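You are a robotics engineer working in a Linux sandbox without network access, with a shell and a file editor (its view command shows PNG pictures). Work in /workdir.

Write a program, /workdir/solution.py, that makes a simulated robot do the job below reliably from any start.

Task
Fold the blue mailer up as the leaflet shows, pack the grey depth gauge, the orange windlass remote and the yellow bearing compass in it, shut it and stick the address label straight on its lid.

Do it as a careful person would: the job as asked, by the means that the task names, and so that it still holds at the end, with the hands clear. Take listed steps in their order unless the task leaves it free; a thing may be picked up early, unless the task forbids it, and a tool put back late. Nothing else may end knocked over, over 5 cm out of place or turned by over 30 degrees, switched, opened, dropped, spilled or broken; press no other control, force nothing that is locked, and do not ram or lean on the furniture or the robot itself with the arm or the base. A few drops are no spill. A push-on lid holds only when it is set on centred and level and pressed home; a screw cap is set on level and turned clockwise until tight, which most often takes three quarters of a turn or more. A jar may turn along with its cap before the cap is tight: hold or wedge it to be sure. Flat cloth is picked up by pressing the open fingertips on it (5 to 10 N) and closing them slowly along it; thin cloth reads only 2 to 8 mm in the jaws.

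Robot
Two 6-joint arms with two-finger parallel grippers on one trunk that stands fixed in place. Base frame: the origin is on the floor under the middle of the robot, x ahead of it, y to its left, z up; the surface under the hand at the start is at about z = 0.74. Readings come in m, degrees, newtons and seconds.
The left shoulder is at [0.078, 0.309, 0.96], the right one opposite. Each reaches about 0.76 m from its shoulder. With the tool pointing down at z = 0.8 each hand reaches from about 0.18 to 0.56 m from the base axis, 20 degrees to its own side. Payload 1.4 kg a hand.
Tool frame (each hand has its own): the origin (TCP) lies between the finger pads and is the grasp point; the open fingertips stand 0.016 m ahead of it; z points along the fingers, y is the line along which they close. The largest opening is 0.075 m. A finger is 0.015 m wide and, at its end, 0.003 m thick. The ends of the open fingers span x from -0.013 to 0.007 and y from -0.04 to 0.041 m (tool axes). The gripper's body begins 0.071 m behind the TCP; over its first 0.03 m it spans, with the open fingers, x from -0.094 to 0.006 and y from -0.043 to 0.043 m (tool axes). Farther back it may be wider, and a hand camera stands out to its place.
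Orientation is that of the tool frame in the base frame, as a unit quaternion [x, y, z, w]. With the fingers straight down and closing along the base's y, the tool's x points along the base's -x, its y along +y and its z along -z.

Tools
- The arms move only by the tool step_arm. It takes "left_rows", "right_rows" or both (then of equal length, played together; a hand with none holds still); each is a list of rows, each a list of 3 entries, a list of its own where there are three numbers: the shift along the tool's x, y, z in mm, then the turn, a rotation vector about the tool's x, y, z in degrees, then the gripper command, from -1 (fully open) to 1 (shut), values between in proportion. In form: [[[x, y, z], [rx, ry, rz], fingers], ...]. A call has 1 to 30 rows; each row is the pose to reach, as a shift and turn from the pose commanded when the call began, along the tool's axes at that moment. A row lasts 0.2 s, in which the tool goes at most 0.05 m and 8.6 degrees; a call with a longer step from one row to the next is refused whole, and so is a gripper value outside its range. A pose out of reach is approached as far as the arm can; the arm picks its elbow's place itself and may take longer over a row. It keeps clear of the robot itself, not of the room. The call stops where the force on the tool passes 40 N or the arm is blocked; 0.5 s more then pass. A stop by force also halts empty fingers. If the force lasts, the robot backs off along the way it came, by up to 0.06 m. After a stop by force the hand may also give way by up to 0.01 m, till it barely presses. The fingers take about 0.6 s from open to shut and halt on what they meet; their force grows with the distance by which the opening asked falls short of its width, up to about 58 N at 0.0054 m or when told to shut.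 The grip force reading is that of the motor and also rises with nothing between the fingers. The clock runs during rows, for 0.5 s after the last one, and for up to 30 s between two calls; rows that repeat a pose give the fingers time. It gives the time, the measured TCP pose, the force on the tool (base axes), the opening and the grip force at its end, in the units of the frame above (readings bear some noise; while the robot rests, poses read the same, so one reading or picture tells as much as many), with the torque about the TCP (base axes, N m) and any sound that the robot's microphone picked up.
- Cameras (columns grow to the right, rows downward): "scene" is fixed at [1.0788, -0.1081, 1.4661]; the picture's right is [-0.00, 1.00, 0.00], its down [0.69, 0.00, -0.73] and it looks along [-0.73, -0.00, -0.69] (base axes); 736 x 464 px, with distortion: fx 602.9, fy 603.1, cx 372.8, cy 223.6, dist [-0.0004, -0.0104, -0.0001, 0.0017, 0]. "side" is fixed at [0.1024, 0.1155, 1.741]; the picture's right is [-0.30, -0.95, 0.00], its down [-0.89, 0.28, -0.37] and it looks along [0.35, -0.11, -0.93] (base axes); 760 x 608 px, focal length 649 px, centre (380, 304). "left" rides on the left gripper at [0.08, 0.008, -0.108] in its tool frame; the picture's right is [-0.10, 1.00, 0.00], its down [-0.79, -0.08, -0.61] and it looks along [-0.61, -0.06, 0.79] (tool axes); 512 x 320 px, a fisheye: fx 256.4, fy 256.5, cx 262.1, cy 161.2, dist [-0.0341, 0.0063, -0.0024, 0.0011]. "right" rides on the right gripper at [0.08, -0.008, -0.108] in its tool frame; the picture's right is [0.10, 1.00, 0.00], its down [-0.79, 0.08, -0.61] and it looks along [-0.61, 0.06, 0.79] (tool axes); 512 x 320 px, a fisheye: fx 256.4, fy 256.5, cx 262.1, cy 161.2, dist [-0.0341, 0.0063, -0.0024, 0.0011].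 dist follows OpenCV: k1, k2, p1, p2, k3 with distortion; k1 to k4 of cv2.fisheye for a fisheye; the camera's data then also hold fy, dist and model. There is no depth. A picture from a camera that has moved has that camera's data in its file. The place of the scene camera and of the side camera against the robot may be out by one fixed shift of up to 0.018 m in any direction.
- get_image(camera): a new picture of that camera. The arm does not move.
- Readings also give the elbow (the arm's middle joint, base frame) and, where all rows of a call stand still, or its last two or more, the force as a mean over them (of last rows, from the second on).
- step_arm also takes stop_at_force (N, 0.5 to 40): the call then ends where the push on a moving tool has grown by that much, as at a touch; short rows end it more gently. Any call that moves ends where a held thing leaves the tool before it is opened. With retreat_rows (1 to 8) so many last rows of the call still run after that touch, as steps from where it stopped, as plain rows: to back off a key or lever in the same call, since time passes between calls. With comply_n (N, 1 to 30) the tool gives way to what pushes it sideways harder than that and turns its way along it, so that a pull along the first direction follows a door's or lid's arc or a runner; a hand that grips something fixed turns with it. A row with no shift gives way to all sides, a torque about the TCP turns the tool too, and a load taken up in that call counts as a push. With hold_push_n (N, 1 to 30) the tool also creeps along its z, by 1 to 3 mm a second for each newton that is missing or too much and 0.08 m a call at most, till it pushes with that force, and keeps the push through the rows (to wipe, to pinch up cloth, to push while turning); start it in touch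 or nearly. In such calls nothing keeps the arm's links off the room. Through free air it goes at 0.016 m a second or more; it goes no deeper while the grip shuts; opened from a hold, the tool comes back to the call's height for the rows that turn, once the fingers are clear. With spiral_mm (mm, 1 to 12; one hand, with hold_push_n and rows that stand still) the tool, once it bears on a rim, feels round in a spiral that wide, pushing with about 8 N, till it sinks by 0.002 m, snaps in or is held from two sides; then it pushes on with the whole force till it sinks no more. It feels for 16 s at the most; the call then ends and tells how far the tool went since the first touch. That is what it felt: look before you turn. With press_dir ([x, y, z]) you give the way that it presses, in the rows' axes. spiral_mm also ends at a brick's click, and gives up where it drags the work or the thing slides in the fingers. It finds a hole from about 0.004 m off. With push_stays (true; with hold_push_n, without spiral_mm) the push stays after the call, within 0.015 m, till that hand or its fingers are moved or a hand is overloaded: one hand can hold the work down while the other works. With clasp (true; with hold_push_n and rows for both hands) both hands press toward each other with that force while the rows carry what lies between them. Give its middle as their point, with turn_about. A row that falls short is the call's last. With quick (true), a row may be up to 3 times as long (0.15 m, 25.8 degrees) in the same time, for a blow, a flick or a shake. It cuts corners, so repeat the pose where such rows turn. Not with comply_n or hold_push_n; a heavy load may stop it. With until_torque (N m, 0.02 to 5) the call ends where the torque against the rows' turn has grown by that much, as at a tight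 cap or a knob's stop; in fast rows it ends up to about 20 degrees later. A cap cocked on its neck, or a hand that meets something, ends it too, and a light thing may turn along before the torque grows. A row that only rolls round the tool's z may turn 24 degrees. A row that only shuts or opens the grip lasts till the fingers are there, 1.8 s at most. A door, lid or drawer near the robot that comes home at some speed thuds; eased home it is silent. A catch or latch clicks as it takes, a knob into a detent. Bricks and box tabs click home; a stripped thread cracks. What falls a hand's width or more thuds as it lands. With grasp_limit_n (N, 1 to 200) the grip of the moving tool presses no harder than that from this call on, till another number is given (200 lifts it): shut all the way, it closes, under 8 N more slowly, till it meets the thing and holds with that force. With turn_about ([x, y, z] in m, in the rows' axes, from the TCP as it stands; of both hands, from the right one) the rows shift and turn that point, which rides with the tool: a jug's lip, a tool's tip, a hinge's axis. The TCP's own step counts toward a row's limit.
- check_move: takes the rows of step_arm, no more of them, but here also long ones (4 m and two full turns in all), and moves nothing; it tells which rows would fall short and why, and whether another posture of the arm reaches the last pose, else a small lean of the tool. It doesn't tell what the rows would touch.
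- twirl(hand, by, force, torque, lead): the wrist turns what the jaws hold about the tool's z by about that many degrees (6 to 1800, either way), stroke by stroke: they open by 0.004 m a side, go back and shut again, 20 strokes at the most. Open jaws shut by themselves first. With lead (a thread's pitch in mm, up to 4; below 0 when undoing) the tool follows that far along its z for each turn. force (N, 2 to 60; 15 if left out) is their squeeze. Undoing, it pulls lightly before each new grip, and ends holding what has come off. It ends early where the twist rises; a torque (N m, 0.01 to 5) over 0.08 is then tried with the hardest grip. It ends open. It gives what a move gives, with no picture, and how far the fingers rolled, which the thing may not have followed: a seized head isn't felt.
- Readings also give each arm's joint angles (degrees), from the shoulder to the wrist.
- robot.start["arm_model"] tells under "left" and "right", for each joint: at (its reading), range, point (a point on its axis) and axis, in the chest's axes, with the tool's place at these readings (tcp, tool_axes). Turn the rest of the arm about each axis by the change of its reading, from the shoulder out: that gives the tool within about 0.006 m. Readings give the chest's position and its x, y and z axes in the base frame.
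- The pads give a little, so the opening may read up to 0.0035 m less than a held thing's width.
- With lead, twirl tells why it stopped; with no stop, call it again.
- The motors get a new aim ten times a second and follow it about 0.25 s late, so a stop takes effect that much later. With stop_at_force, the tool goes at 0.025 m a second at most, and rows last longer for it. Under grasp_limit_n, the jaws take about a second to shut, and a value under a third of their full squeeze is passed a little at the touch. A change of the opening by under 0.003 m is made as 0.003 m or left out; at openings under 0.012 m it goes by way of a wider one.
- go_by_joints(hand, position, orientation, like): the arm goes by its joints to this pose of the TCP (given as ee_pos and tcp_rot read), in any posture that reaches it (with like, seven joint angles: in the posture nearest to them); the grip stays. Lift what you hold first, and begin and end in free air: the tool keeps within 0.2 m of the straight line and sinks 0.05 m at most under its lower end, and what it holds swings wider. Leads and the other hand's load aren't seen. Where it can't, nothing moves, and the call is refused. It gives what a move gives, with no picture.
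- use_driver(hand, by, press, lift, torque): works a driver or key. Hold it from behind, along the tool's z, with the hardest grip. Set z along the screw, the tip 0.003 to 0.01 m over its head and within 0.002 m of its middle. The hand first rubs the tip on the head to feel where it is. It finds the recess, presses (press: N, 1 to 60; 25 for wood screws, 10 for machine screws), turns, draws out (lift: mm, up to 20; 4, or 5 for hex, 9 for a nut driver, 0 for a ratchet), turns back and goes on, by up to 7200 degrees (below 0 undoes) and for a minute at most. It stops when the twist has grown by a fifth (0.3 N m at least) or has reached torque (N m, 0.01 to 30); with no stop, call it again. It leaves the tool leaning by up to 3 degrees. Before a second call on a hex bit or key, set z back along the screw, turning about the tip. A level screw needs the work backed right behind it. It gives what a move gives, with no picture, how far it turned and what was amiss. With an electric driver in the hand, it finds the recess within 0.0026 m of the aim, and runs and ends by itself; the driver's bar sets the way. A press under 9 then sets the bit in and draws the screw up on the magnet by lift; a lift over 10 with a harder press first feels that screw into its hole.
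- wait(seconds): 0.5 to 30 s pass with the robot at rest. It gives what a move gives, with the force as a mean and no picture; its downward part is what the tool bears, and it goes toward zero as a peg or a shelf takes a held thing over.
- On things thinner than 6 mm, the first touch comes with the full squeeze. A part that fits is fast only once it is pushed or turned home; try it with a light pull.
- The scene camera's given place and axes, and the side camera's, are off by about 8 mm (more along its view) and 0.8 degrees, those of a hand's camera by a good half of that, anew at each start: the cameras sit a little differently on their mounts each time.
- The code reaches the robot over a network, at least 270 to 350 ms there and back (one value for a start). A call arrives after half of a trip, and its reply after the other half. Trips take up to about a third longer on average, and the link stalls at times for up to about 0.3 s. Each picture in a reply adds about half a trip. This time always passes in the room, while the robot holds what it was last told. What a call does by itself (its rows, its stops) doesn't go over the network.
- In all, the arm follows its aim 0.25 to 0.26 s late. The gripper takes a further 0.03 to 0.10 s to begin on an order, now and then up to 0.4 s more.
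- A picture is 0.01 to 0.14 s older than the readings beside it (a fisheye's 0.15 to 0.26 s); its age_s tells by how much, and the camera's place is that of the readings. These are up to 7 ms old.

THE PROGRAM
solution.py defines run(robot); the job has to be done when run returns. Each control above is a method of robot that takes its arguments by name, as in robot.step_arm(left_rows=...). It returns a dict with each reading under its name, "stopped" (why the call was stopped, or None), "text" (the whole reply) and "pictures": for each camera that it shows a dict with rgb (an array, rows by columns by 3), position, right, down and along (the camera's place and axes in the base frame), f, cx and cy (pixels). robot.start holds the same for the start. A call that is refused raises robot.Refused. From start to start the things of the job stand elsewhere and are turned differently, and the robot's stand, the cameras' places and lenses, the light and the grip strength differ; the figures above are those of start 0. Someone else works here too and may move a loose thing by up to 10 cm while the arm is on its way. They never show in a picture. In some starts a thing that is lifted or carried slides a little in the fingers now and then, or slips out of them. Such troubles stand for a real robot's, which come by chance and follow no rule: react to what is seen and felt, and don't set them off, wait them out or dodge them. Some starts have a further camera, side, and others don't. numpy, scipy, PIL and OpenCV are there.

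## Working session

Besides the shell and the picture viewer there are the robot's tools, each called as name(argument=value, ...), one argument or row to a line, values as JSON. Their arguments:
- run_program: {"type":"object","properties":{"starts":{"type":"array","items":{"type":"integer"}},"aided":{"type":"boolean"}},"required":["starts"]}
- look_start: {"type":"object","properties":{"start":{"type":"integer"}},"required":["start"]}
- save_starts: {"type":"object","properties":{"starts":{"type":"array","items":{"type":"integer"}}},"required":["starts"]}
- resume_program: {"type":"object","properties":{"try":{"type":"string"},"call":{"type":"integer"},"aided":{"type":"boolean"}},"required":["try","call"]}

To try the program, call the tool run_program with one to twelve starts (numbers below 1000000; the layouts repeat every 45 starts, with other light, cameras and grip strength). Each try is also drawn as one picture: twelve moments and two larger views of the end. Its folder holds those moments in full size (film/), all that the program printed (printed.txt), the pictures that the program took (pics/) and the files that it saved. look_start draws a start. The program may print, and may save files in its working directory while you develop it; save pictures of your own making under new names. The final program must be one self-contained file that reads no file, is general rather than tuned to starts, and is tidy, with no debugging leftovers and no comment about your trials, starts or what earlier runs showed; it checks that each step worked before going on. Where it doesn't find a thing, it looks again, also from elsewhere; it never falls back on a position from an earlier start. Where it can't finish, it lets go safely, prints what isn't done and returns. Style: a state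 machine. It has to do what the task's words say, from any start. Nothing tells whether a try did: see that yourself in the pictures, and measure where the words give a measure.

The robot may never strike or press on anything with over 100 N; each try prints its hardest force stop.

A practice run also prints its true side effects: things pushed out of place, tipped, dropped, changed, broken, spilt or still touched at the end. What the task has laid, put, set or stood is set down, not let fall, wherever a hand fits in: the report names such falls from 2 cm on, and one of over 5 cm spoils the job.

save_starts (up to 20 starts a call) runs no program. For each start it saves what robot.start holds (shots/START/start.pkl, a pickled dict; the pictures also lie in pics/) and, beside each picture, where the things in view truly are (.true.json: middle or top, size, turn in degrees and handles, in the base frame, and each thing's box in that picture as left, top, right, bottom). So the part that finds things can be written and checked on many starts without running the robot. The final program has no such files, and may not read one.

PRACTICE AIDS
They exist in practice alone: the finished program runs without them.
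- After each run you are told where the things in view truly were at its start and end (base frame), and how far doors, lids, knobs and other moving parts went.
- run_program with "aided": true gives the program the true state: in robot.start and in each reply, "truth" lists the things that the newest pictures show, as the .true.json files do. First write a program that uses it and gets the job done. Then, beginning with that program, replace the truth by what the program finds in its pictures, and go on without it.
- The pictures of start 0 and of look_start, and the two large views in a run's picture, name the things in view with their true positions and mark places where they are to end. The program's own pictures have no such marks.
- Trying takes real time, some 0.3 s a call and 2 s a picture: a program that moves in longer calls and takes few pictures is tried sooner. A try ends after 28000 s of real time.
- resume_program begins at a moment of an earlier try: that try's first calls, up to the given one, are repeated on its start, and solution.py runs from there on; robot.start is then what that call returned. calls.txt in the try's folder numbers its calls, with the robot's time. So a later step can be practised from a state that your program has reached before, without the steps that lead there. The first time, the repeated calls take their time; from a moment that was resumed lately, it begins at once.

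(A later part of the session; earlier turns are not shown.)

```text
truly, at the start (base frame, m): blue mailer middle [0.303, -0.057, 0.741], turned -93.0 degrees; grey depth gauge middle [0.535, 0.328, 0.758], turned -96.0 degrees; blue mailer inside top [0.307, -0.057, 0.743], turned -93.0 degrees; orange windlass remote middle [0.445, 0.333, 0.758], turned -89.0 degrees; yellow bearing compass middle [0.36, 0.337, 0.758], turned -93.0 degrees; address label middle [0.421, -0.294, 0.815], turned -79.0 degrees; blue mailer front wall middle [0.208, -0.052, 0.741], turned to 0.0 degrees (shut 90.0, open 0.0); blue mailer back wall middle [0.398, -0.061, 0.741], turned to -0.0 degrees (shut 90.0, open 0.0); blue mailer left front ear middle [0.216, 0.076, 0.741], turned to -0.0 degrees (shut 90.0, open 0.0); blue mailer left outer wall middle [0.31, 0.08, 0.741], turned to 0.0 degrees (shut 90.0, open 0.0); blue mailer right front ear middle [0.203, -0.179, 0.741], turned to -0.0 degrees (shut 90.0, open 0.0); blue mailer right outer wall middle [0.296, -0.193, 0.741], turned to 0.0 degrees (shut 90.0, open 0.0); blue mailer left wall top middle [0.312, 0.117, 0.741], turned to 0.0 degrees (shut 90.0, open 0.0); blue mailer right wall top middle [0.294, -0.23, 0.741], turned to 0.0 degrees (shut 90.0, open 0.0); blue mailer left back ear middle [0.403, 0.066, 0.741], turned to 0.0 degrees (shut 90.0, open 0.0); blue mailer right back ear middle [0.39, -0.189, 0.741], turned to 0.0 degrees (shut 90.0, open 0.0)
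truly, at the end (base frame, m): blue mailer middle [0.355, 0.02, 0.741], turned -96.0 degrees; grey depth gauge middle [0.373, 0.075, 0.752], turned 171.0 degrees; blue mailer inside top [0.359, 0.02, 0.743], turned -96.0 degrees; orange windlass remote middle [0.359, 0.023, 0.752], turned 171.0 degrees; yellow bearing compass middle [0.347, -0.034, 0.752], turned -150.0 degrees; address label middle [0.347, 0.0, 0.808], turned -95.0 degrees; label feeder middle [0.458, -0.287, 0.777], turned -79.0 degrees; instrument board middle [0.45, 0.333, 0.744], turned -93.0 degrees; blue mailer left wall top middle [0.365, 0.12, 0.809], turned to 82.5 degrees (shut 90.0, open 0.0); blue mailer left front ear middle [0.331, 0.124, 0.774], turned to 89.5 degrees (shut 90.0, open 0.0); blue mailer left outer wall middle [0.365, 0.123, 0.775], turned to 89.6 degrees (shut 90.0, open 0.0); blue mailer left inner wall middle [0.365, 0.116, 0.776], turned to 96.8 degrees (shut 90.0, open 0.0); blue mailer left lid wing middle [0.365, 0.112, 0.781], turned to 90.5 degrees (shut 90.0, open 0.0); blue mailer left back ear middle [0.398, 0.117, 0.773], turned to 89.6 degrees (shut 90.0, open 0.0); blue mailer right wall top middle [0.345, -0.079, 0.809], turned to 83.4 degrees (shut 90.0, open 0.0); blue mailer right outer wall middle [0.345, -0.083, 0.775], turned to 89.6 degrees (shut 90.0, open 0.0)
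truly, parts that move: blue mailer front wall turns from 90 (shut) to 0 (open) degrees: 0 at the start, 0 to 145.3 on the way, 89.2 at the end; blue mailer back wall turns from 90 (shut) to 0 (open) degrees: -0 at the start, -0.4 to 91.1 on the way, 91.1 at the end; blue mailer left front ear turns from 90 (shut) to 0 (open) degrees: -0 at the start, -24.7 to 146.3 on the way, 89.5 at the end; blue mailer left outer wall turns from 90 (shut) to 0 (open) degrees: 0 at the start, 0 to 90.4 on the way, 89.6 at the end; blue mailer right front ear turns from 90 (shut) to 0 (open) degrees: -0 at the start, -24.7 to 147 on the way, 89.5 at the end; blue mailer right outer wall turns from 90 (shut) to 0 (open) degrees: 0 at the start, -0.1 to 90.4 on the way, 89.6 at the end; blue mailer left wall top turns from 90 (shut) to 0 (open) degrees: 0 at the start, -0.4 to 98.6 on the way, 82.5 at the end; blue mailer right wall top turns from 90 (shut) to 0 (open) degrees: 0 at the start, -0.5 to 99.5 on the way, 83.4 at the end
END done 1086 t2256 cpu358 Ltop=82 Rtop=83 Rinner=96 Linner=97 lid=91
172 crease the flaps: stopped in row 3 (right hand): the force on the tool passed its limit

start 18: the program ran to its end; ended at 2292 s after 1029 calls; force stops 0; side effects: none; picture: runs/072_start18/film.png
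truly, at the start (base frame, m): blue mailer middle [0.271, -0.075, 0.741], turned -71.0 degrees; grey depth gauge middle [0.532, 0.238, 0.758], turned -91.0 degrees; blue mailer inside top [0.275, -0.074, 0.743], turned -71.0 degrees; orange windlass remote middle [0.443, 0.234, 0.758], turned -84.0 degrees; yellow bearing compass middle [0.358, 0.231, 0.758], turned -88.0 degrees; address label middle [0.408, -0.404, 0.815], turned -86.0 degrees; blue mailer right outer wall middle [0.316, -0.204, 0.741], turned to 0.0 degrees (shut 90.0, open 0.0); blue mailer left back ear middle [0.317, 0.076, 0.741], turned to 0.0 degrees (shut 90.0, open 0.0); blue mailer right wall top middle [0.328, -0.239, 0.741], turned to 0.0 degrees (shut 90.0, open 0.0); blue mailer left inner wall middle [0.202, 0.123, 0.741], turned to 0.0 degrees (shut 90.0, open 0.0); blue mailer right front ear middle [0.225, -0.226, 0.741], turned to -0.0 degrees (shut 90.0, open 0.0); blue mailer right back ear middle [0.401, -0.165, 0.741], turned to 0.0 degrees (shut 90.0, open 0.0); blue mailer left wall top middle [0.213, 0.089, 0.741], turned to 0.0 degrees (shut 90.0, open 0.0); blue mailer left lid wing middle [0.411, 0.098, 0.741], turned to 0.0 degrees (shut 90.0, open 0.0); blue mailer front wall middle [0.181, -0.106, 0.741], turned to 0.0 degrees (shut 90.0, open 0.0); blue mailer back wall middle [0.361, -0.044, 0.741], turned to -0.0 degrees (shut 90.0, open 0.0)
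truly, at the end (base frame, m): blue mailer middle [0.359, -0.039, 0.741], turned -78.0 degrees; grey depth gauge middle [0.352, 0.017, 0.752], turned -169.0 degrees; blue mailer inside top [0.363, -0.038, 0.743], turned -78.0 degrees; orange windlass remote middle [0.365, -0.04, 0.752], turned -168.0 degrees; yellow bearing compass middle [0.379, -0.098, 0.752], turned -139.0 degrees; address label middle [0.36, -0.058, 0.808], turned -79.0 degrees; label feeder middle [0.446, -0.401, 0.777], turned -86.0 degrees; blue mailer right wall top middle [0.38, -0.137, 0.809], turned to 81.7 degrees (shut 90.0, open 0.0); instrument board middle [0.448, 0.234, 0.744], turned -88.0 degrees; blue mailer right front ear middle [0.347, -0.144, 0.774], turned to 89.6 degrees (shut 90.0, open 0.0); teal crew t-shirt middle [0.522, 0.456, 0.774], its own corners (two of the hem, then the upper outer ends) [[0.488, 0.345, 0.751], [0.579, 0.451, 0.746], [0.565, 0.464, 0.758], [0.448, 0.417, 0.745]], the middle of its top edge [0.551, 0.519, 0.749], 19% lying open; blue mailer right outer wall middle [0.381, -0.141, 0.775], turned to 89.6 degrees (shut 90.0, open 0.0); blue mailer right inner wall middle [0.379, -0.134, 0.776], turned to 97.6 degrees (shut 90.0, open 0.0); blue mailer right lid wing middle [0.379, -0.13, 0.781], turned to 89.1 degrees (shut 90.0, open 0.0); white washing basket middle [0.53, 0.448, 0.77], turned 0.0 degrees; blue mailer right back ear middle [0.413, -0.13, 0.773], turned to 89.6 degrees (shut 90.0, open 0.0)
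truly, parts that move: blue mailer right outer wall turns from 90 (shut) to 0 (open) degrees: 0 at the start, 0 to 90.4 on the way, 89.6 at the end; blue mailer left back ear turns from 90 (shut) to 0 (open) degrees: 0 at the start, 0 to 151.7 on the way, 89.6 at the end; blue mailer right wall top turns from 90 (shut) to 0 (open) degrees: 0 at the start, -0.4 to 99.4 on the way, 81.7 at the end; blue mailer left inner wall turns from 90 (shut) to 0 (open) degrees: 0 at the start, 0 to 110.4 on the way, 97.1 at the end; blue mailer right front ear turns from 90 (shut) to 0 (open) degrees: -0 at the start, -13.4 to 146.2 on the way, 89.6 at the end; blue mailer right back ear turns from 90 (shut) to 0 (open) degrees: 0 at the start, 0 to 148.4 on the way, 89.6 at the end; blue mailer left wall top turns from 90 (shut) to 0 (open) degrees: 0 at the start, -0.1 to 99.3 on the way, 82.3 at the end; blue mailer left lid wing turns from 90 (shut) to 0 (open) degrees: 0 at the start, 0 to 157.8 on the way, 90.2 at the end
END done 1029 t2292 cpu436 Rtop=82 Linner=97 Ltop=82 Rinner=98 lid=91 tuck=88
783 fold the lid flaps: no free way for the left hand

start 21: the program ran to its end; ended at 2242 s after 1058 calls; force stops 1, the hardest at 40 N; side effects: none; picture: runs/072_start21/film.png
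truly, at the start (base frame, m): blue mailer middle [0.245, -0.031, 0.741], turned -91.0 degrees; grey depth gauge middle [0.511, 0.26, 0.758], turned -102.0 degrees; blue mailer inside top [0.249, -0.031, 0.743], turned -91.0 degrees; orange windlass remote middle [0.422, 0.274, 0.758], turned -95.0 degrees; yellow bearing compass middle [0.338, 0.288, 0.758], turned -99.0 degrees; address label middle [0.42, -0.355, 0.815], turned -107.0 degrees; blue mailer back wall middle [0.34, -0.033, 0.741], turned to -0.0 degrees (shut 90.0, open 0.0); blue mailer left inner wall middle [0.249, 0.179, 0.741], turned to 0.0 degrees (shut 90.0, open 0.0); blue mailer left back ear middle [0.341, 0.095, 0.741], turned to 0.0 degrees (shut 90.0, open 0.0); blue mailer right outer wall middle [0.241, -0.168, 0.741], turned to 0.0 degrees (shut 90.0, open 0.0); blue mailer left wall top middle [0.248, 0.143, 0.741], turned to 0.0 degrees (shut 90.0, open 0.0); instrument board middle [0.427, 0.274, 0.744], turned -99.0 degrees; blue mailer right back ear middle [0.335, -0.16, 0.741], turned to 0.0 degrees (shut 90.0, open 0.0); blue mailer front wall middle [0.15, -0.028, 0.741], turned to 0.0 degrees (shut 90.0, open 0.0); blue mailer left outer wall middle [0.248, 0.106, 0.741], turned to 0.0 degrees (shut 90.0, open 0.0); blue mailer right wall top middle [0.241, -0.204, 0.741], turned to 0.0 degrees (shut 90.0, open 0.0)
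truly, at the end (base frame, m): blue mailer middle [0.372, 0.028, 0.741], turned -86.0 degrees; grey depth gauge middle [0.376, 0.083, 0.752], turned -178.0 degrees; blue mailer inside top [0.376, 0.029, 0.743], turned -86.0 degrees; orange windlass remote middle [0.379, 0.034, 0.752], turned -176.0 degrees; yellow bearing compass middle [0.379, -0.03, 0.752], turned -160.0 degrees; address label middle [0.373, 0.01, 0.808], turned -85.0 degrees; label feeder middle [0.457, -0.366, 0.777], turned -107.0 degrees; instrument board middle [0.427, 0.274, 0.744], turned -99.0 degrees; blue mailer left wall top middle [0.365, 0.128, 0.809], turned to 83.5 degrees (shut 90.0, open 0.0); blue mailer left outer wall middle [0.364, 0.132, 0.775], turned to 89.6 degrees (shut 90.0, open 0.0); blue mailer left front ear middle [0.33, 0.125, 0.774], turned to 89.5 degrees (shut 90.0, open 0.0); blue mailer left inner wall middle [0.365, 0.124, 0.776], turned to 95.9 degrees (shut 90.0, open 0.0); blue mailer left lid wing middle [0.366, 0.119, 0.781], turned to 91.6 degrees (shut 90.0, open 0.0); blue mailer left back ear middle [0.398, 0.131, 0.773], turned to 89.6 degrees (shut 90.0, open 0.0); teal crew t-shirt middle [0.522, 0.506, 0.774], its own corners (two of the hem, then the upper outer ends) [[0.488, 0.395, 0.751], [0.579, 0.501, 0.746], [0.565, 0.514, 0.758], [0.448, 0.467, 0.745]], the middle of its top edge [0.551, 0.569, 0.749], 19% lying open; blue mailer right wall top middle [0.38, -0.072, 0.809], turned to 82.8 degrees (shut 90.0, open 0.0)
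truly, parts that move: blue mailer back wall turns from 90 (shut) to 0 (open) degrees: -0 at the start, -0.1 to 91.1 on the way, 91.1 at the end; blue mailer left inner wall turns from 90 (shut) to 0 (open) degrees: 0 at the start, 0 to 111.4 on the way, 95.9 at the end; blue mailer left back ear turns from 90 (shut) to 0 (open) degrees: 0 at the start, 0 to 145.4 on the way, 89.6 at the end; blue mailer right outer wall turns from 90 (shut) to 0 (open) degrees: 0 at the start, -0.1 to 90.4 on the way, 89.6 at the end; blue mailer left wall top turns from 90 (shut) to 0 (open) degrees: 0 at the start, -0.1 to 96.8 on the way, 83.5 at the end; blue mailer right back ear turns from 90 (shut) to 0 (open) degrees: 0 at the start, 0 to 149.6 on the way, 89.6 at the end; blue mailer front wall turns from 90 (shut) to 0 (open) degrees: 0 at the start, 0 to 145 on the way, 89.3 at the end; blue mailer left outer wall turns from 90 (shut) to 0 (open) degrees: 0 at the start, -0.1 to 90.4 on the way, 89.6 at the end
END done 1058 t2242 cpu372 Linner=96 Ltop=84 Rtop=83 lid=91 Rinner=97 Lwing=92 tuck=88
368 fold the front: the arm fell short of a pose
618 lock the walls: stopped in row 3 (right hand): the force on the tool passed its limit

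start 22: the program ran to its end; ended at 1959 s after 873 calls; force stops 0; side effects: none; picture: runs/072_start22/film.png
truly, at the start (base frame, m): blue mailer middle [0.302, -0.044, 0.741], turned -113.0 degrees; grey depth gauge middle [0.514, 0.256, 0.758], turned -103.0 degrees; blue mailer inside top [0.306, -0.045, 0.743], turned -113.0 degrees; orange windlass remote middle [0.426, 0.271, 0.758], turned -96.0 degrees; yellow bearing compass middle [0.342, 0.285, 0.758], turned -100.0 degrees; address label middle [0.438, -0.366, 0.815], turned -108.0 degrees; blue mailer front wall middle [0.215, -0.007, 0.741], turned to 0.0 degrees (shut 90.0, open 0.0); blue mailer right outer wall middle [0.249, -0.17, 0.741], turned to 0.0 degrees (shut 90.0, open 0.0); blue mailer right front ear middle [0.167, -0.125, 0.741], turned to -0.0 degrees (shut 90.0, open 0.0); blue mailer back wall middle [0.39, -0.081, 0.741], turned to -0.0 degrees (shut 90.0, open 0.0); blue mailer right wall top middle [0.235, -0.204, 0.741], turned to 0.0 degrees (shut 90.0, open 0.0); blue mailer right back ear middle [0.34, -0.198, 0.741], turned to 0.0 degrees (shut 90.0, open 0.0); teal crew t-shirt middle [0.522, 0.506, 0.774], its own corners (two of the hem, then the upper outer ends) [[0.488, 0.395, 0.751], [0.579, 0.501, 0.746], [0.565, 0.514, 0.758], [0.448, 0.467, 0.745]], the middle of its top edge [0.551, 0.569, 0.749], 19% lying open; blue mailer left outer wall middle [0.355, 0.083, 0.741], turned to 0.0 degrees (shut 90.0, open 0.0); blue mailer left front ear middle [0.265, 0.11, 0.741], turned to -0.0 degrees (shut 90.0, open 0.0); blue mailer right inner wall middle [0.221, -0.238, 0.741], turned to 0.0 degrees (shut 90.0, open 0.0)
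truly, at the end (base frame, m): blue mailer middle [0.359, 0.011, 0.741], turned -90.0 degrees; grey depth gauge middle [0.374, 0.068, 0.752], turned 174.0 degrees; blue mailer inside top [0.363, 0.011, 0.743], turned -90.0 degrees; orange windlass remote middle [0.363, 0.017, 0.752], turned -180.0 degrees; yellow bearing compass middle [0.354, -0.044, 0.752], turned -80.0 degrees; address label middle [0.355, -0.012, 0.808], turned -90.0 degrees; label feeder middle [0.474, -0.378, 0.777], turned -108.0 degrees; instrument board middle [0.431, 0.27, 0.744], turned -100.0 degrees; blue mailer left wall top middle [0.359, 0.111, 0.809], turned to 84.0 degrees (shut 90.0, open 0.0); blue mailer left outer wall middle [0.359, 0.115, 0.775], turned to 89.6 degrees (shut 90.0, open 0.0); blue mailer left front ear middle [0.325, 0.111, 0.774], turned to 89.5 degrees (shut 90.0, open 0.0); blue mailer right wall top middle [0.358, -0.089, 0.809], turned to 80.2 degrees (shut 90.0, open 0.0); blue mailer left inner wall middle [0.359, 0.108, 0.776], turned to 95.4 degrees (shut 90.0, open 0.0); blue mailer left lid wing middle [0.36, 0.103, 0.781], turned to 91.0 degrees (shut 90.0, open 0.0); teal crew t-shirt middle [0.522, 0.506, 0.774], its own corners (two of the hem, then the upper outer ends) [[0.488, 0.395, 0.751], [0.579, 0.501, 0.746], [0.565, 0.514, 0.758], [0.448, 0.467, 0.745]], the middle of its top edge [0.551, 0.569, 0.749], 19% lying open; blue mailer left back ear middle [0.393, 0.111, 0.773], turned to 89.6 degrees (shut 90.0, open 0.0)
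truly, parts that move: blue mailer front wall turns from 90 (shut) to 0 (open) degrees: 0 at the start, 0 to 147.4 on the way, 89.2 at the end; blue mailer right outer wall turns from 90 (shut) to 0 (open) degrees: 0 at the start, -0.1 to 90.4 on the way, 89.7 at the end; blue mailer right front ear turns from 90 (shut) to 0 (open) degrees: -0 at the start, -29.6 to 146.6 on the way, 89.6 at the end; blue mailer back wall turns from 90 (shut) to 0 (open) degrees: -0 at the start, -0.1 to 91.1 on the way, 91.1 at the end; blue mailer right wall top turns from 90 (shut) to 0 (open) degrees: 0 at the start, -0.7 to 99.6 on the way, 80.2 at the end; blue mailer right back ear turns from 90 (shut) to 0 (open) degrees: 0 at the start, 0 to 148.3 on the way, 89.6 at the end; blue mailer left outer wall turns from 90 (shut) to 0 (open) degrees: 0 at the start, -0.1 to 90.4 on the way, 89.6 at the end; blue mailer left front ear turns from 90 (shut) to 0 (open) degrees: -0 at the start, -29.6 to 147.3 on the way, 89.5 at the end
END done 873 t1959 cpu290 Rtop=80 Rinner=99 Linner=95 Ltop=84 lid=91

start 24: the program ran to its end; ended at 2564 s after 1216 calls; force stops 3, the hardest at 40 N; side effects: none; picture: runs/072_start24/film.png
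truly, at the start (base frame, m): blue mailer middle [0.301, -0.191, 0.741], turned -59.0 degrees; grey depth gauge middle [0.513, 0.13, 0.758], turned -94.0 degrees; blue mailer inside top [0.304, -0.189, 0.743], turned -59.0 degrees; orange windlass remote middle [0.423, 0.131, 0.758], turned -87.0 degrees; yellow bearing compass middle [0.338, 0.132, 0.758], turned -91.0 degrees; address label middle [0.394, -0.533, 0.815], turned -85.0 degrees; blue mailer front wall middle [0.219, -0.239, 0.741], turned to 0.0 degrees (shut 90.0, open 0.0); blue mailer right outer wall middle [0.371, -0.309, 0.741], turned to 0.0 degrees (shut 90.0, open 0.0); blue mailer right front ear middle [0.285, -0.348, 0.741], turned to -0.0 degrees (shut 90.0, open 0.0); blue mailer right wall top middle [0.389, -0.34, 0.741], turned to 0.0 degrees (shut 90.0, open 0.0); blue mailer back wall middle [0.383, -0.142, 0.741], turned to -0.0 degrees (shut 90.0, open 0.0); blue mailer right back ear middle [0.446, -0.253, 0.741], turned to 0.0 degrees (shut 90.0, open 0.0); teal crew t-shirt middle [0.522, 0.356, 0.774], its own corners (two of the hem, then the upper outer ends) [[0.488, 0.245, 0.751], [0.579, 0.351, 0.746], [0.565, 0.364, 0.758], [0.448, 0.317, 0.745]], the middle of its top edge [0.551, 0.419, 0.749], 19% lying open; blue mailer right inner wall middle [0.408, -0.372, 0.741], turned to 0.0 degrees (shut 90.0, open 0.0); white washing basket middle [0.53, 0.348, 0.77], turned 0.0 degrees; blue mailer left front ear middle [0.155, -0.129, 0.741], turned to -0.0 degrees (shut 90.0, open 0.0)
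truly, at the end (base frame, m): blue mailer middle [0.377, -0.079, 0.741], turned -83.0 degrees; grey depth gauge middle [0.379, -0.022, 0.752], turned -169.0 degrees; blue mailer inside top [0.381, -0.078, 0.743], turned -83.0 degrees; orange windlass remote middle [0.379, -0.079, 0.752], turned 7.0 degrees; yellow bearing compass middle [0.387, -0.135, 0.752], turned -148.0 degrees; address label middle [0.374, -0.102, 0.808], turned -84.0 degrees; blue mailer right wall top middle [0.39, -0.178, 0.809], turned to 82.2 degrees (shut 90.0, open 0.0); blue mailer right front ear middle [0.356, -0.182, 0.774], turned to 89.6 degrees (shut 90.0, open 0.0); blue mailer right outer wall middle [0.39, -0.181, 0.775], turned to 89.6 degrees (shut 90.0, open 0.0); blue mailer right inner wall middle [0.389, -0.174, 0.776], turned to 97.2 degrees (shut 90.0, open 0.0); blue mailer right lid wing middle [0.389, -0.169, 0.781], turned to 92.6 degrees (shut 90.0, open 0.0); label feeder middle [0.432, -0.53, 0.777], turned -85.0 degrees; teal crew t-shirt middle [0.522, 0.356, 0.774], its own corners (two of the hem, then the upper outer ends) [[0.488, 0.245, 0.751], [0.579, 0.351, 0.746], [0.565, 0.364, 0.758], [0.448, 0.317, 0.745]], the middle of its top edge [0.551, 0.419, 0.749], 19% lying open; blue mailer right back ear middle [0.423, -0.174, 0.773], turned to 89.6 degrees (shut 90.0, open 0.0); white washing basket middle [0.53, 0.348, 0.77], turned 0.0 degrees; blue mailer lid middle [0.377, -0.079, 0.806], turned to 91.2 degrees (shut 90.0, open 0.0)
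truly, parts that move: blue mailer front wall turns from 90 (shut) to 0 (open) degrees: 0 at the start, 0 to 146.1 on the way, 89.3 at the end; blue mailer right outer wall turns from 90 (shut) to 0 (open) degrees: 0 at the start, -0.1 to 90.4 on the way, 89.6 at the end; blue mailer right front ear turns from 90 (shut) to 0 (open) degrees: -0 at the start, -27 to 146.3 on the way, 89.6 at the end; blue mailer right wall top turns from 90 (shut) to 0 (open) degrees: 0 at the start, -0.5 to 99.4 on the way, 82.2 at the end; blue mailer back wall turns from 90 (shut) to 0 (open) degrees: -0 at the start, -0.2 to 91.1 on the way, 91 at the end; blue mailer right back ear turns from 90 (shut) to 0 (open) degrees: 0 at the start, 0 to 147.9 on the way, 89.6 at the end; blue mailer right inner wall turns from 90 (shut) to 0 (open) degrees: 0 at the start, 0 to 98.6 on the way, 97.2 at the end; blue mailer left front ear turns from 90 (shut) to 0 (open) degrees: -0 at the start, -27 to 146.7 on the way, 89.5 at the end
The orange windlass remote has slipped out of the fingers.
END done 1216 t2564 cpu367 Rtop=82 Rinner=97 Lwing=93 Ltop=86 Linner=93 lid=91 Rwing=93 tuck=88
95 crease the flaps: stopped in row 3 (left hand): the force on the tool passed its limit a
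123 crease the flaps: stopped in row 3 (left hand): the force on the tool passed its limit a
152 crease the flaps: stopped in row 3 (left hand): the force on the tool passed its limit a
829 lay the item: stopped in row 12 (left hand): the held thing left the tool; the comma
845 fetch an item: the orange windlass remote is not where it was
864 fetch an item: the fingers hold nothing

start 25: the program ran to its end; ended at 2330 s after 1133 calls; force stops 1, the hardest at 40 N; side effects: none; picture: runs/072_start25/film.png
truly, at the start (base frame, m): blue mailer middle [0.294, -0.232, 0.741], turned -96.0 degrees; grey depth gauge middle [0.524, 0.101, 0.758], turned -99.0 degrees; blue mailer inside top [0.298, -0.233, 0.743], turned -96.0 degrees; orange windlass remote middle [0.435, 0.11, 0.758], turned -92.0 degrees; yellow bearing compass middle [0.35, 0.119, 0.758], turned -96.0 degrees; address label middle [0.424, -0.476, 0.815], turned -91.0 degrees; blue mailer back wall middle [0.388, -0.243, 0.741], turned to -0.0 degrees (shut 90.0, open 0.0); blue mailer front wall middle [0.2, -0.222, 0.741], turned to 0.0 degrees (shut 90.0, open 0.0); blue mailer right outer wall middle [0.278, -0.369, 0.741], turned to 0.0 degrees (shut 90.0, open 0.0); blue mailer right back ear middle [0.372, -0.37, 0.741], turned to 0.0 degrees (shut 90.0, open 0.0); blue mailer left outer wall middle [0.309, -0.096, 0.741], turned to 0.0 degrees (shut 90.0, open 0.0); blue mailer left back ear middle [0.401, -0.116, 0.741], turned to 0.0 degrees (shut 90.0, open 0.0); blue mailer right front ear middle [0.186, -0.349, 0.741], turned to -0.0 degrees (shut 90.0, open 0.0); teal crew t-shirt middle [0.522, 0.356, 0.774], its own corners (two of the hem, then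 the upper outer ends) [[0.488, 0.245, 0.751], [0.579, 0.351, 0.746], [0.565, 0.364, 0.758], [0.448, 0.317, 0.745]], the middle of its top edge [0.551, 0.419, 0.749], 19% lying open; blue mailer right wall top middle [0.274, -0.405, 0.741], turned to 0.0 degrees (shut 90.0, open 0.0); blue mailer lid middle [0.481, -0.254, 0.741], turned to -0.0 degrees (shut 90.0, open 0.0)
truly, at the end (base frame, m): blue mailer middle [0.383, -0.145, 0.741], turned -65.0 degrees; grey depth gauge middle [0.372, -0.092, 0.752], turned -147.0 degrees; blue mailer inside top [0.387, -0.144, 0.743], turned -65.0 degrees; orange windlass remote middle [0.382, -0.147, 0.752], turned -149.0 degrees; yellow bearing compass middle [0.404, -0.193, 0.752], turned -135.0 degrees; address label middle [0.39, -0.16, 0.808], turned -65.0 degrees; blue mailer right wall top middle [0.426, -0.236, 0.809], turned to 81.4 degrees (shut 90.0, open 0.0); blue mailer right front ear middle [0.394, -0.25, 0.774], turned to 89.6 degrees (shut 90.0, open 0.0); blue mailer right lid wing middle [0.422, -0.228, 0.781], turned to 91.2 degrees (shut 90.0, open 0.0); blue mailer right outer wall middle [0.427, -0.239, 0.775], turned to 89.7 degrees (shut 90.0, open 0.0); blue mailer right inner wall middle [0.424, -0.233, 0.777], turned to 98.0 degrees (shut 90.0, open 0.0); blue mailer front wall middle [0.327, -0.171, 0.775], turned to 89.2 degrees (shut 90.0, open 0.0); blue mailer tuck flap middle [0.33, -0.17, 0.774], turned to 88.6 degrees (shut 90.0, open 0.0); label feeder middle [0.462, -0.477, 0.777], turned -91.0 degrees; blue mailer lid middle [0.383, -0.145, 0.806], turned to 91.1 degrees (shut 90.0, open 0.0); blue mailer right back ear middle [0.456, -0.222, 0.773], turned to 89.6 degrees (shut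 90.0, open 0.0)
truly, parts that move: blue mailer back wall turns from 90 (shut) to 0 (open) degrees: -0 at the start, -0.3 to 91.1 on the way, 91.1 at the end; blue mailer front wall turns from 90 (shut) to 0 (open) degrees: 0 at the start, 0 to 145.5 on the way, 89.2 at the end; blue mailer right outer wall turns from 90 (shut) to 0 (open) degrees: 0 at the start, -0.1 to 90.4 on the way, 89.7 at the end; blue mailer right back ear turns from 90 (shut) to 0 (open) degrees: 0 at the start, 0 to 145.6 on the way, 89.6 at the end; blue mailer left outer wall turns from 90 (shut) to 0 (open) degrees: 0 at the start, 0 to 90.4 on the way, 89.6 at the end; blue mailer left back ear turns from 90 (shut) to 0 (open) degrees: 0 at the start, 0 to 144.8 on the way, 89.6 at the end; blue mailer right front ear turns from 90 (shut) to 0 (open) degrees: -0 at the start, -25.2 to 146.1 on the way, 89.6 at the end; blue mailer right wall top turns from 90 (shut) to 0 (open) degrees: 0 at the start, -0.9 to 99.7 on the way, 81.4 at the end
END done 1133 t2330 cpu406 Rtop=81 lid=91 Linner=94 Ltop=85 Rinner=98
721 lay the item: stopped in row 11 (left hand): the force on the tool passed its limit

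start 27: the program ran to its end; ended at 2401 s after 1143 calls; force stops 0; side effects: none; picture: runs/072_start27/film.png
truly, at the start (base frame, m): blue mailer middle [0.325, -0.196, 0.741], turned -80.0 degrees; grey depth gauge middle [0.576, 0.108, 0.758], turned -96.0 degrees; blue mailer inside top [0.329, -0.195, 0.743], turned -80.0 degrees; orange windlass remote middle [0.486, 0.114, 0.758], turned -89.0 degrees; yellow bearing compass middle [0.402, 0.119, 0.758], turned -93.0 degrees; address label middle [0.471, -0.487, 0.815], turned -52.0 degrees; blue mailer front wall middle [0.231, -0.212, 0.741], turned to 0.0 degrees (shut 90.0, open 0.0); blue mailer right outer wall middle [0.348, -0.331, 0.741], turned to 0.0 degrees (shut 90.0, open 0.0); blue mailer right front ear middle [0.254, -0.338, 0.741], turned to -0.0 degrees (shut 90.0, open 0.0); blue mailer back wall middle [0.419, -0.18, 0.741], turned to -0.0 degrees (shut 90.0, open 0.0); blue mailer right wall top middle [0.354, -0.367, 0.741], turned to 0.0 degrees (shut 90.0, open 0.0); blue mailer right back ear middle [0.439, -0.306, 0.741], turned to 0.0 degrees (shut 90.0, open 0.0); blue mailer right inner wall middle [0.36, -0.403, 0.741], turned to 0.0 degrees (shut 90.0, open 0.0); blue mailer left outer wall middle [0.302, -0.061, 0.741], turned to 0.0 degrees (shut 90.0, open 0.0); blue mailer left front ear middle [0.211, -0.086, 0.741], turned to -0.0 degrees (shut 90.0, open 0.0); blue mailer left back ear middle [0.396, -0.055, 0.741], turned to 0.0 degrees (shut 90.0, open 0.0)
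truly, at the end (base frame, m): address label middle [0.346, -0.085, 0.808], turned 71.0 degrees; blue mailer right wall top middle [0.316, -0.165, 0.809], turned to 80.2 degrees (shut 90.0, open 0.0); blue mailer right outer wall middle [0.315, -0.168, 0.775], turned to 89.7 degrees (shut 90.0, open 0.0); blue mailer right inner wall middle [0.317, -0.161, 0.777], turned to 99.1 degrees (shut 90.0, open 0.0); label feeder middle [0.501, -0.464, 0.777], turned -52.0 degrees; teal crew t-shirt middle [0.572, 0.356, 0.774], its own corners (two of the hem, then the upper outer ends) [[0.538, 0.245, 0.751], [0.629, 0.351, 0.746], [0.615, 0.364, 0.758], [0.498, 0.317, 0.745]], the middle of its top edge [0.601, 0.419, 0.749], 19% lying open; blue mailer lid middle [0.348, -0.07, 0.806], turned to 91.1 degrees (shut 90.0, open 0.0); blue mailer back wall middle [0.405, -0.089, 0.775], turned to 91.1 degrees (shut 90.0, open 0.0); white washing basket middle [0.58, 0.348, 0.77], turned 0.0 degrees; blue mailer tuck flap middle [0.292, -0.051, 0.774], turned to 88.5 degrees (shut 90.0, open 0.0); blue mailer front wall middle [0.289, -0.05, 0.775], turned to 89.2 degrees (shut 90.0, open 0.0); blue mailer left wall top middle [0.38, 0.025, 0.809], turned to 83.7 degrees (shut 90.0, open 0.0); instrument board middle [0.491, 0.113, 0.744], turned -93.0 degrees; blue mailer left outer wall middle [0.381, 0.028, 0.775], turned to 89.6 degrees (shut 90.0, open 0.0); blue mailer left inner wall middle [0.378, 0.021, 0.776], turned to 95.6 degrees (shut 90.0, open 0.0); blue mailer left lid wing middle [0.377, 0.016, 0.781], turned to 91.5 degrees (shut 90.0, open 0.0)
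truly, parts that move: blue mailer front wall turns from 90 (shut) to 0 (open) degrees: 0 at the start, 0 to 146.6 on the way, 89.2 at the end; blue mailer right outer wall turns from 90 (shut) to 0 (open) degrees: 0 at the start, -0.1 to 90.4 on the way, 89.7 at the end; blue mailer right front ear turns from 90 (shut) to 0 (open) degrees: -0 at the start, -27.9 to 146.2 on the way, 89.6 at the end; blue mailer back wall turns from 90 (shut) to 0 (open) degrees: -0 at the start, -0 to 91.1 on the way, 91.1 at the end; blue mailer right wall top turns from 90 (shut) to 0 (open) degrees: 0 at the start, -0.5 to 99.4 on the way, 80.2 at the end; blue mailer right back ear turns from 90 (shut) to 0 (open) degrees: 0 at the start, 0 to 148.3 on the way, 89.6 at the end; blue mailer right inner wall turns from 90 (shut) to 0 (open) degrees: 0 at the start, 0 to 106.4 on the way, 99.1 at the end; blue mailer left outer wall turns from 90 (shut) to 0 (open) degrees: 0 at the start, 0 to 90.4 on the way, 89.6 at the end
END done 1143 t2401 cpu469 Rtop=80 Rinner=99 Ltop=84 Linner=96 Lwing=92 lid=91 tuck=88
458 hoist the back: there is no room for the hands
```

```bash
cd /workdir/dev; cat tr.sh; awk '/fetch an item/{f=1} f' ../runs/072_start13/trace.txt | grep -v "^  rake -" | cut -c1-170 | sed -n 1,200p | grep -v station | awk '/# 8[0-9][0-9]/{f=1} f' | head -70
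```

```text
#!/bin/bash
# tr.sh run start from to : compact trace
awk -v a=${3:-0} -v b=${4:-99999} '{n=($1=="#"||$1=="!!"||$1=="SETBACK")?$2:$1; if(n~/^[0-9]+$/)c=n+0; if(c>=a&&c<=b)print}' /workdir/runs/$1*_start$2/trace.txt | sed 's/; the commanded pose is now.*//; s/\["[a-z]* joints allow[^]]*\]", *//; s/ (the readings are from after the stop)//; s/stopped in //; s/  */ /g' | cut -c1-${W:-160}
# 807 fetch an item t1587 cpu243 | Ltop=81 Linner=98 Rtop=84 Rinner=96
   809 sight gauge False 0.40  [0.645, 0.118, 0.758] yaw -92 tilt 0
   813 sight gauge True 0.77 (0.642 0.121 89) [0.645, 0.118, 0.758] yaw -92 tilt 0
  choose -2.6 l [1.0, -0.437, 18.0, -4.934] [-0.2  2.   2.  -2.6  2.   2.   2. ] 0s
  choose -0.8 l [-0.004, 9.894, 0.32, 16.824, -8.0, -12.0, 86.88] [-0.8  2.   2.  -0.7  1.8 -0.7  2.1] 2s
  rake 0.9 [90] [0.124, 0.0, 1.0, 0.637, -12.0, -0.035] [0.9 2.  2.  0.9 2.  1.5 2.4 1.5 2.6 1.5 2.6 1.5 2.6 1.5 2.6]
  rake 1.2 [90.0, 0.124, 0.03] [-0.85, -5.697, 5.706, -43.037] [1.6 2.  2.  1.2 2.  2. ]
   817 sight gauge True 0.69 (0.639 0.121 89) [0.645, 0.118, 0.758] yaw -92 tilt 0
# 821 fetch an item t1618 cpu248 | Ltop=81 Linner=98 Rtop=84 Rinner=96
   823 sight gauge True 0.87 (0.625 0.123 90) [0.627, 0.117, 0.758] yaw -89 tilt 0
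  choose -1.7 l [1.0, 0.377, -18.0, -8.0] [-1.7  2.   2.  -1.   1.8  2.   2. ] 0s
  choose -0.8 l [0.004, 5.007, 0.498, 17.601, -7.363, -11.862, 77.824] [-0.8  2.   2.  -0.7  1.8 -0.7  2. ] 2s
  rake 0.8 [90] [0.106, 0.0, 1.0, 0.463, -12.0, -0.416] [0.8 2.  2.  0.8 2.  1.8 2.4 1.5 2.6 1.5 2.6 1.5 2.6 1.5 2.6]
  rake 1.2 [90.0, 0.106, 0.03] [-0.453, -4.362, 6.692, -38.617] [1.6 2.  2.  1.2 2.  2. ]
   829 sight gauge True 0.76 (0.623 0.120 90) [0.627, 0.117, 0.758] yaw -89 tilt 0
# 835 fetch an item t1647 cpu252 | Ltop=81 Linner=98 Rtop=84 Rinner=96
   837 sight gauge True 0.86 (0.552 0.111 116) [0.553, 0.106, 0.758] yaw -64 tilt 0
  choose -1.0 l [0.185, -0.146, 18.0, -8.0] [ 7.1  2.   2.  -1.   2.   2.   2. ] 1s
  choose -0.0 l [0.015, -19.929, -0.23, 20.0, -5.359, -7.358, 180.0] [ 2.3  2.   2.  -0.   2.  -0.   1.8] 2s
  rake 0.6 [90] [0.074, 0.0, 0.38, -0.828, 12.0, 1.853] [6.7 2.  2.  0.6 2.  0.6 2.4 1.5 1.8 1.5 1.3 1.5 1.3 1.5 1.3]
  rake 0.9 [180] [0.05, 0.0, 1.0, -0.877, 10.958, -0.011] [3.2 2.  2.  0.9 2.  2.  2.4 1.5 1.6 1.5 0.9 1.5 0.9 1.5 0.9]
  rake 1.0 [180.0, 0.05, 0.03] [1.0, -8.0, -5.781, -7.591] [1.6 2.  2.  1.  2.  2. ]
   843 sight gauge True 0.66 (0.554 0.108 114) [0.553, 0.106, 0.758] yaw -64 tilt 0
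# 848 fetch an item t1673 cpu256 | Ltop=81 Linner=98 Rtop=84 Rinner=96
   850 sight gauge True 0.71 (0.563 0.084 112) [0.566, 0.081, 0.758] yaw -69 tilt 0
  choose 0.2 l [0.744, -0.327, 18.0, -3.784] [5.  2.  2.  0.2 2.  2.  2. ] 1s
  choose 0.2 l [-0.004, -32.515, -0.559, 19.642, -1.794, -6.623, 34.6] [3.9 2.  2.  0.2 2.  0.3 1.9] 2s
  rake 0.8 [90] [0.052, 0.0, 0.979, -0.257, 12.0, -0.016] [6.3 2.  2.  0.8 2.  1.5 2.4 1.5 1.1 1.5 0.8 1.5 0.8 1.5 0.8]
  rake 0.7 [180] [0.025, 0.0, 0.97, -0.871, 9.276, -0.433] [3.  2.  2.  0.7 2.  2.  2.5 1.5 1.1 1.5 0.7 1.5 0.7 1.5 0.7]
  rake 1.2 [90.0, 0.052, 0.03] [-0.344, -8.0, 8.0, -38.444] [4.6 2.  2.  1.2 2.  1.2]
   855 sight gauge True 0.75 (0.562 0.084 112) [0.566, 0.081, 0.758] yaw -69 tilt 0
# 860 fetch an item t1698 cpu262 | Ltop=81 Linner=98 Rtop=84 Rinner=96
   862 sight gauge True 0.82 (0.543 0.074 116) [0.545, 0.07, 0.758] yaw -65 tilt 0
  choose 0.9 l [0.964, -0.762, 14.953, -0.018]  0s
  choose 0.6 l [0.008, -27.824, -1.0, 10.349, 0.042, -8.934, 118.239] [3.  2.  2.  0.7 1.9 0.6 2.5] 2s
   868 sight gauge True 0.75 (0.543 0.071 115) [0.545, 0.07, 0.758] yaw -65 tilt 0
   872 grasp l 54.7
# 873 lay the item t1721 cpu265 | Ltop=81 Linner=98 Rtop=84 Rinner=96
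  !! 874 stopped in row 20 (left hand): the held thing left the tool; the commanded pose is now the measured one ["left joints allow a turn about the tool's z of: [150.0,
  SETBACK 874 stopped in row 20 (left hand): the held thing left the tool; the commanded pose is now the measured one lay_item/arrive/travel/move/play
   878 look rs q0.71 (0.372 -0.115 -0)  | 
   880 look rs q0.69 (0.372 -0.115 -0)  | 
# 880 lay the item t1733 cpu267 | Ltop=81 Linner=98 Rtop=84 Rinner=96
# 880 fetch an item t1733 cpu267 | Ltop=81 Linner=98 Rtop=84 Rinner=96
   884 sight gauge True 0.74 (0.608 0.193 23) [0.61, 0.19, 0.758] yaw 21 tilt 0
  choose -1.2 l [0.987, 0.631, 18.0, 8.0] [ 0.   2.   2.  -1.2  2.   2.   2. ] 0s
  choose -0.6 l [-0.014, -36.236, 1.0, 19.534, 7.294, -1.468, -43.542] [ 1.2  1.6  2.  -0.6  2.  -0.6  1.9] 1s
  rake 0.9 [180] [0.109, 0.0, 0.801, 0.78, -1.101, -0.001] [6.5 2.  2.  0.9 2.  2.  2.8 1.5 0.9 1.5 1.7 1.5 1.7 1.5 1.7]
  rake 0.9 [270] [0.049, 0.0, 0.525, 0.455, -0.263, 0.005] [1.7 2.  2.  0.9 2.  2.  2.9 1.5 1.  1.5 1.7 1.5 1.7 1.5 1.7]
  rake 0.9 [180] [0.108, 0.004, 1.0, 0.546, -2.547, -0.004] [6.4 2.  2.  0.9 2.  2.  2.8 1.5 0.9 1.5 1.7 1.5 1.7 1.5 1.8]
  rake 0.9 [270] [0.048, 0.0, 0.734, 0.521, -0.079, -0.04] [1.6 2.  2.  0.9 2.  2.  2.9 1.5 1.  1.5 1.7 1.5 1.7 1.5 1.7]
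  choose -0.2 l [-0.015, -45.0, 0.491, 23.587, 4.439, 7.966, -81.912] [ 2.4  0.9  2.  -0.2  1.9  0.2  1.5] 2s
  choose 1.1 r [-0.042, 0.022, -15.736, -0.474]  2s
   889 look rs q0.71 (0.373 -0.115 -0)  | 
   892 grasp r 9.4
   897 look rs q0.75 (0.409 -0.179 -29)  | 
  slide True (0.409 -0.176 -29) -> (0.409 -0.179 -29)
  choose -0.2 l [-0.015, -45.0, 0.793, 18.96, 6.007, 4.853, -180.0] [ 2.9  2.   2.  -0.2  2.  -0.1  1.9] 2s
  SETBACK 897 there is no room for the hands fetch_item/prepare
   901 look ls q0.80 (0.407 -0.178 -29)  | 
   903 look ls q0.78 (0.407 -0.177 -29)  | 
# 903 fetch an item t1796 cpu286 | Ltop=81 Linner=98 Rtop=84 Rinner=96
   905 sight gauge True 0.72 (0.607 0.195 21) [0.61, 0.19, 0.758] yaw 21 tilt 0
  choose -1.8 l [1.0, 0.647, 18.0, 8.0] [ 0.3  2.   2.  -1.8  2.   2.   2. ] 1s
  choose -0.7 l [-0.015, -42.0, 0.902, 20.0, 7.753, 12.0, -97.945] [ 2.3  2.   2.  -0.7  1.9  0.4  1.8] 2s
  rake 0.9 [180] [0.121, 0.0, 0.915, 1.0, -0.235, -0.003] [6.6 2.  2.  0.9 2.  2.  2.9 1.5 0.9 1.5 1.7 1.5 1.7 1.5 1.7]
  rake 0.9 [270] [0.051, 0.0, -0.416, 0.245, -1.278, 0.022] [2.7 2.  2.  0.9 2.  2.  2.8 1.5 0.9 1.5 1.7 1.5 1.7 1.5 1.7]
  rake 0.9 [180] [0.119, 0.001, 0.947, 0.642, -1.455, -0.014] [6.6 2.  2.  0.9 2.  2.  2.8 1.5 0.9 1.5 1.6 1.5 1.7 1.5 1.7]
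  rake 0.9 [270] [0.05, -0.001, -0.314, 0.532, -0.072, 0.006] [2.6 2.  2.  0.9 2.  2.  2.9 1.5 0.9 1.5 1.7 1.5 1.7 1.5 1.7]
  choose -0.3 l [-0.014, -45.0, 0.397, 25.242, 4.536, 7.592, -91.572] [ 2.4  2.   2.  -0.3  2.   0.2  1.4] 2s
```

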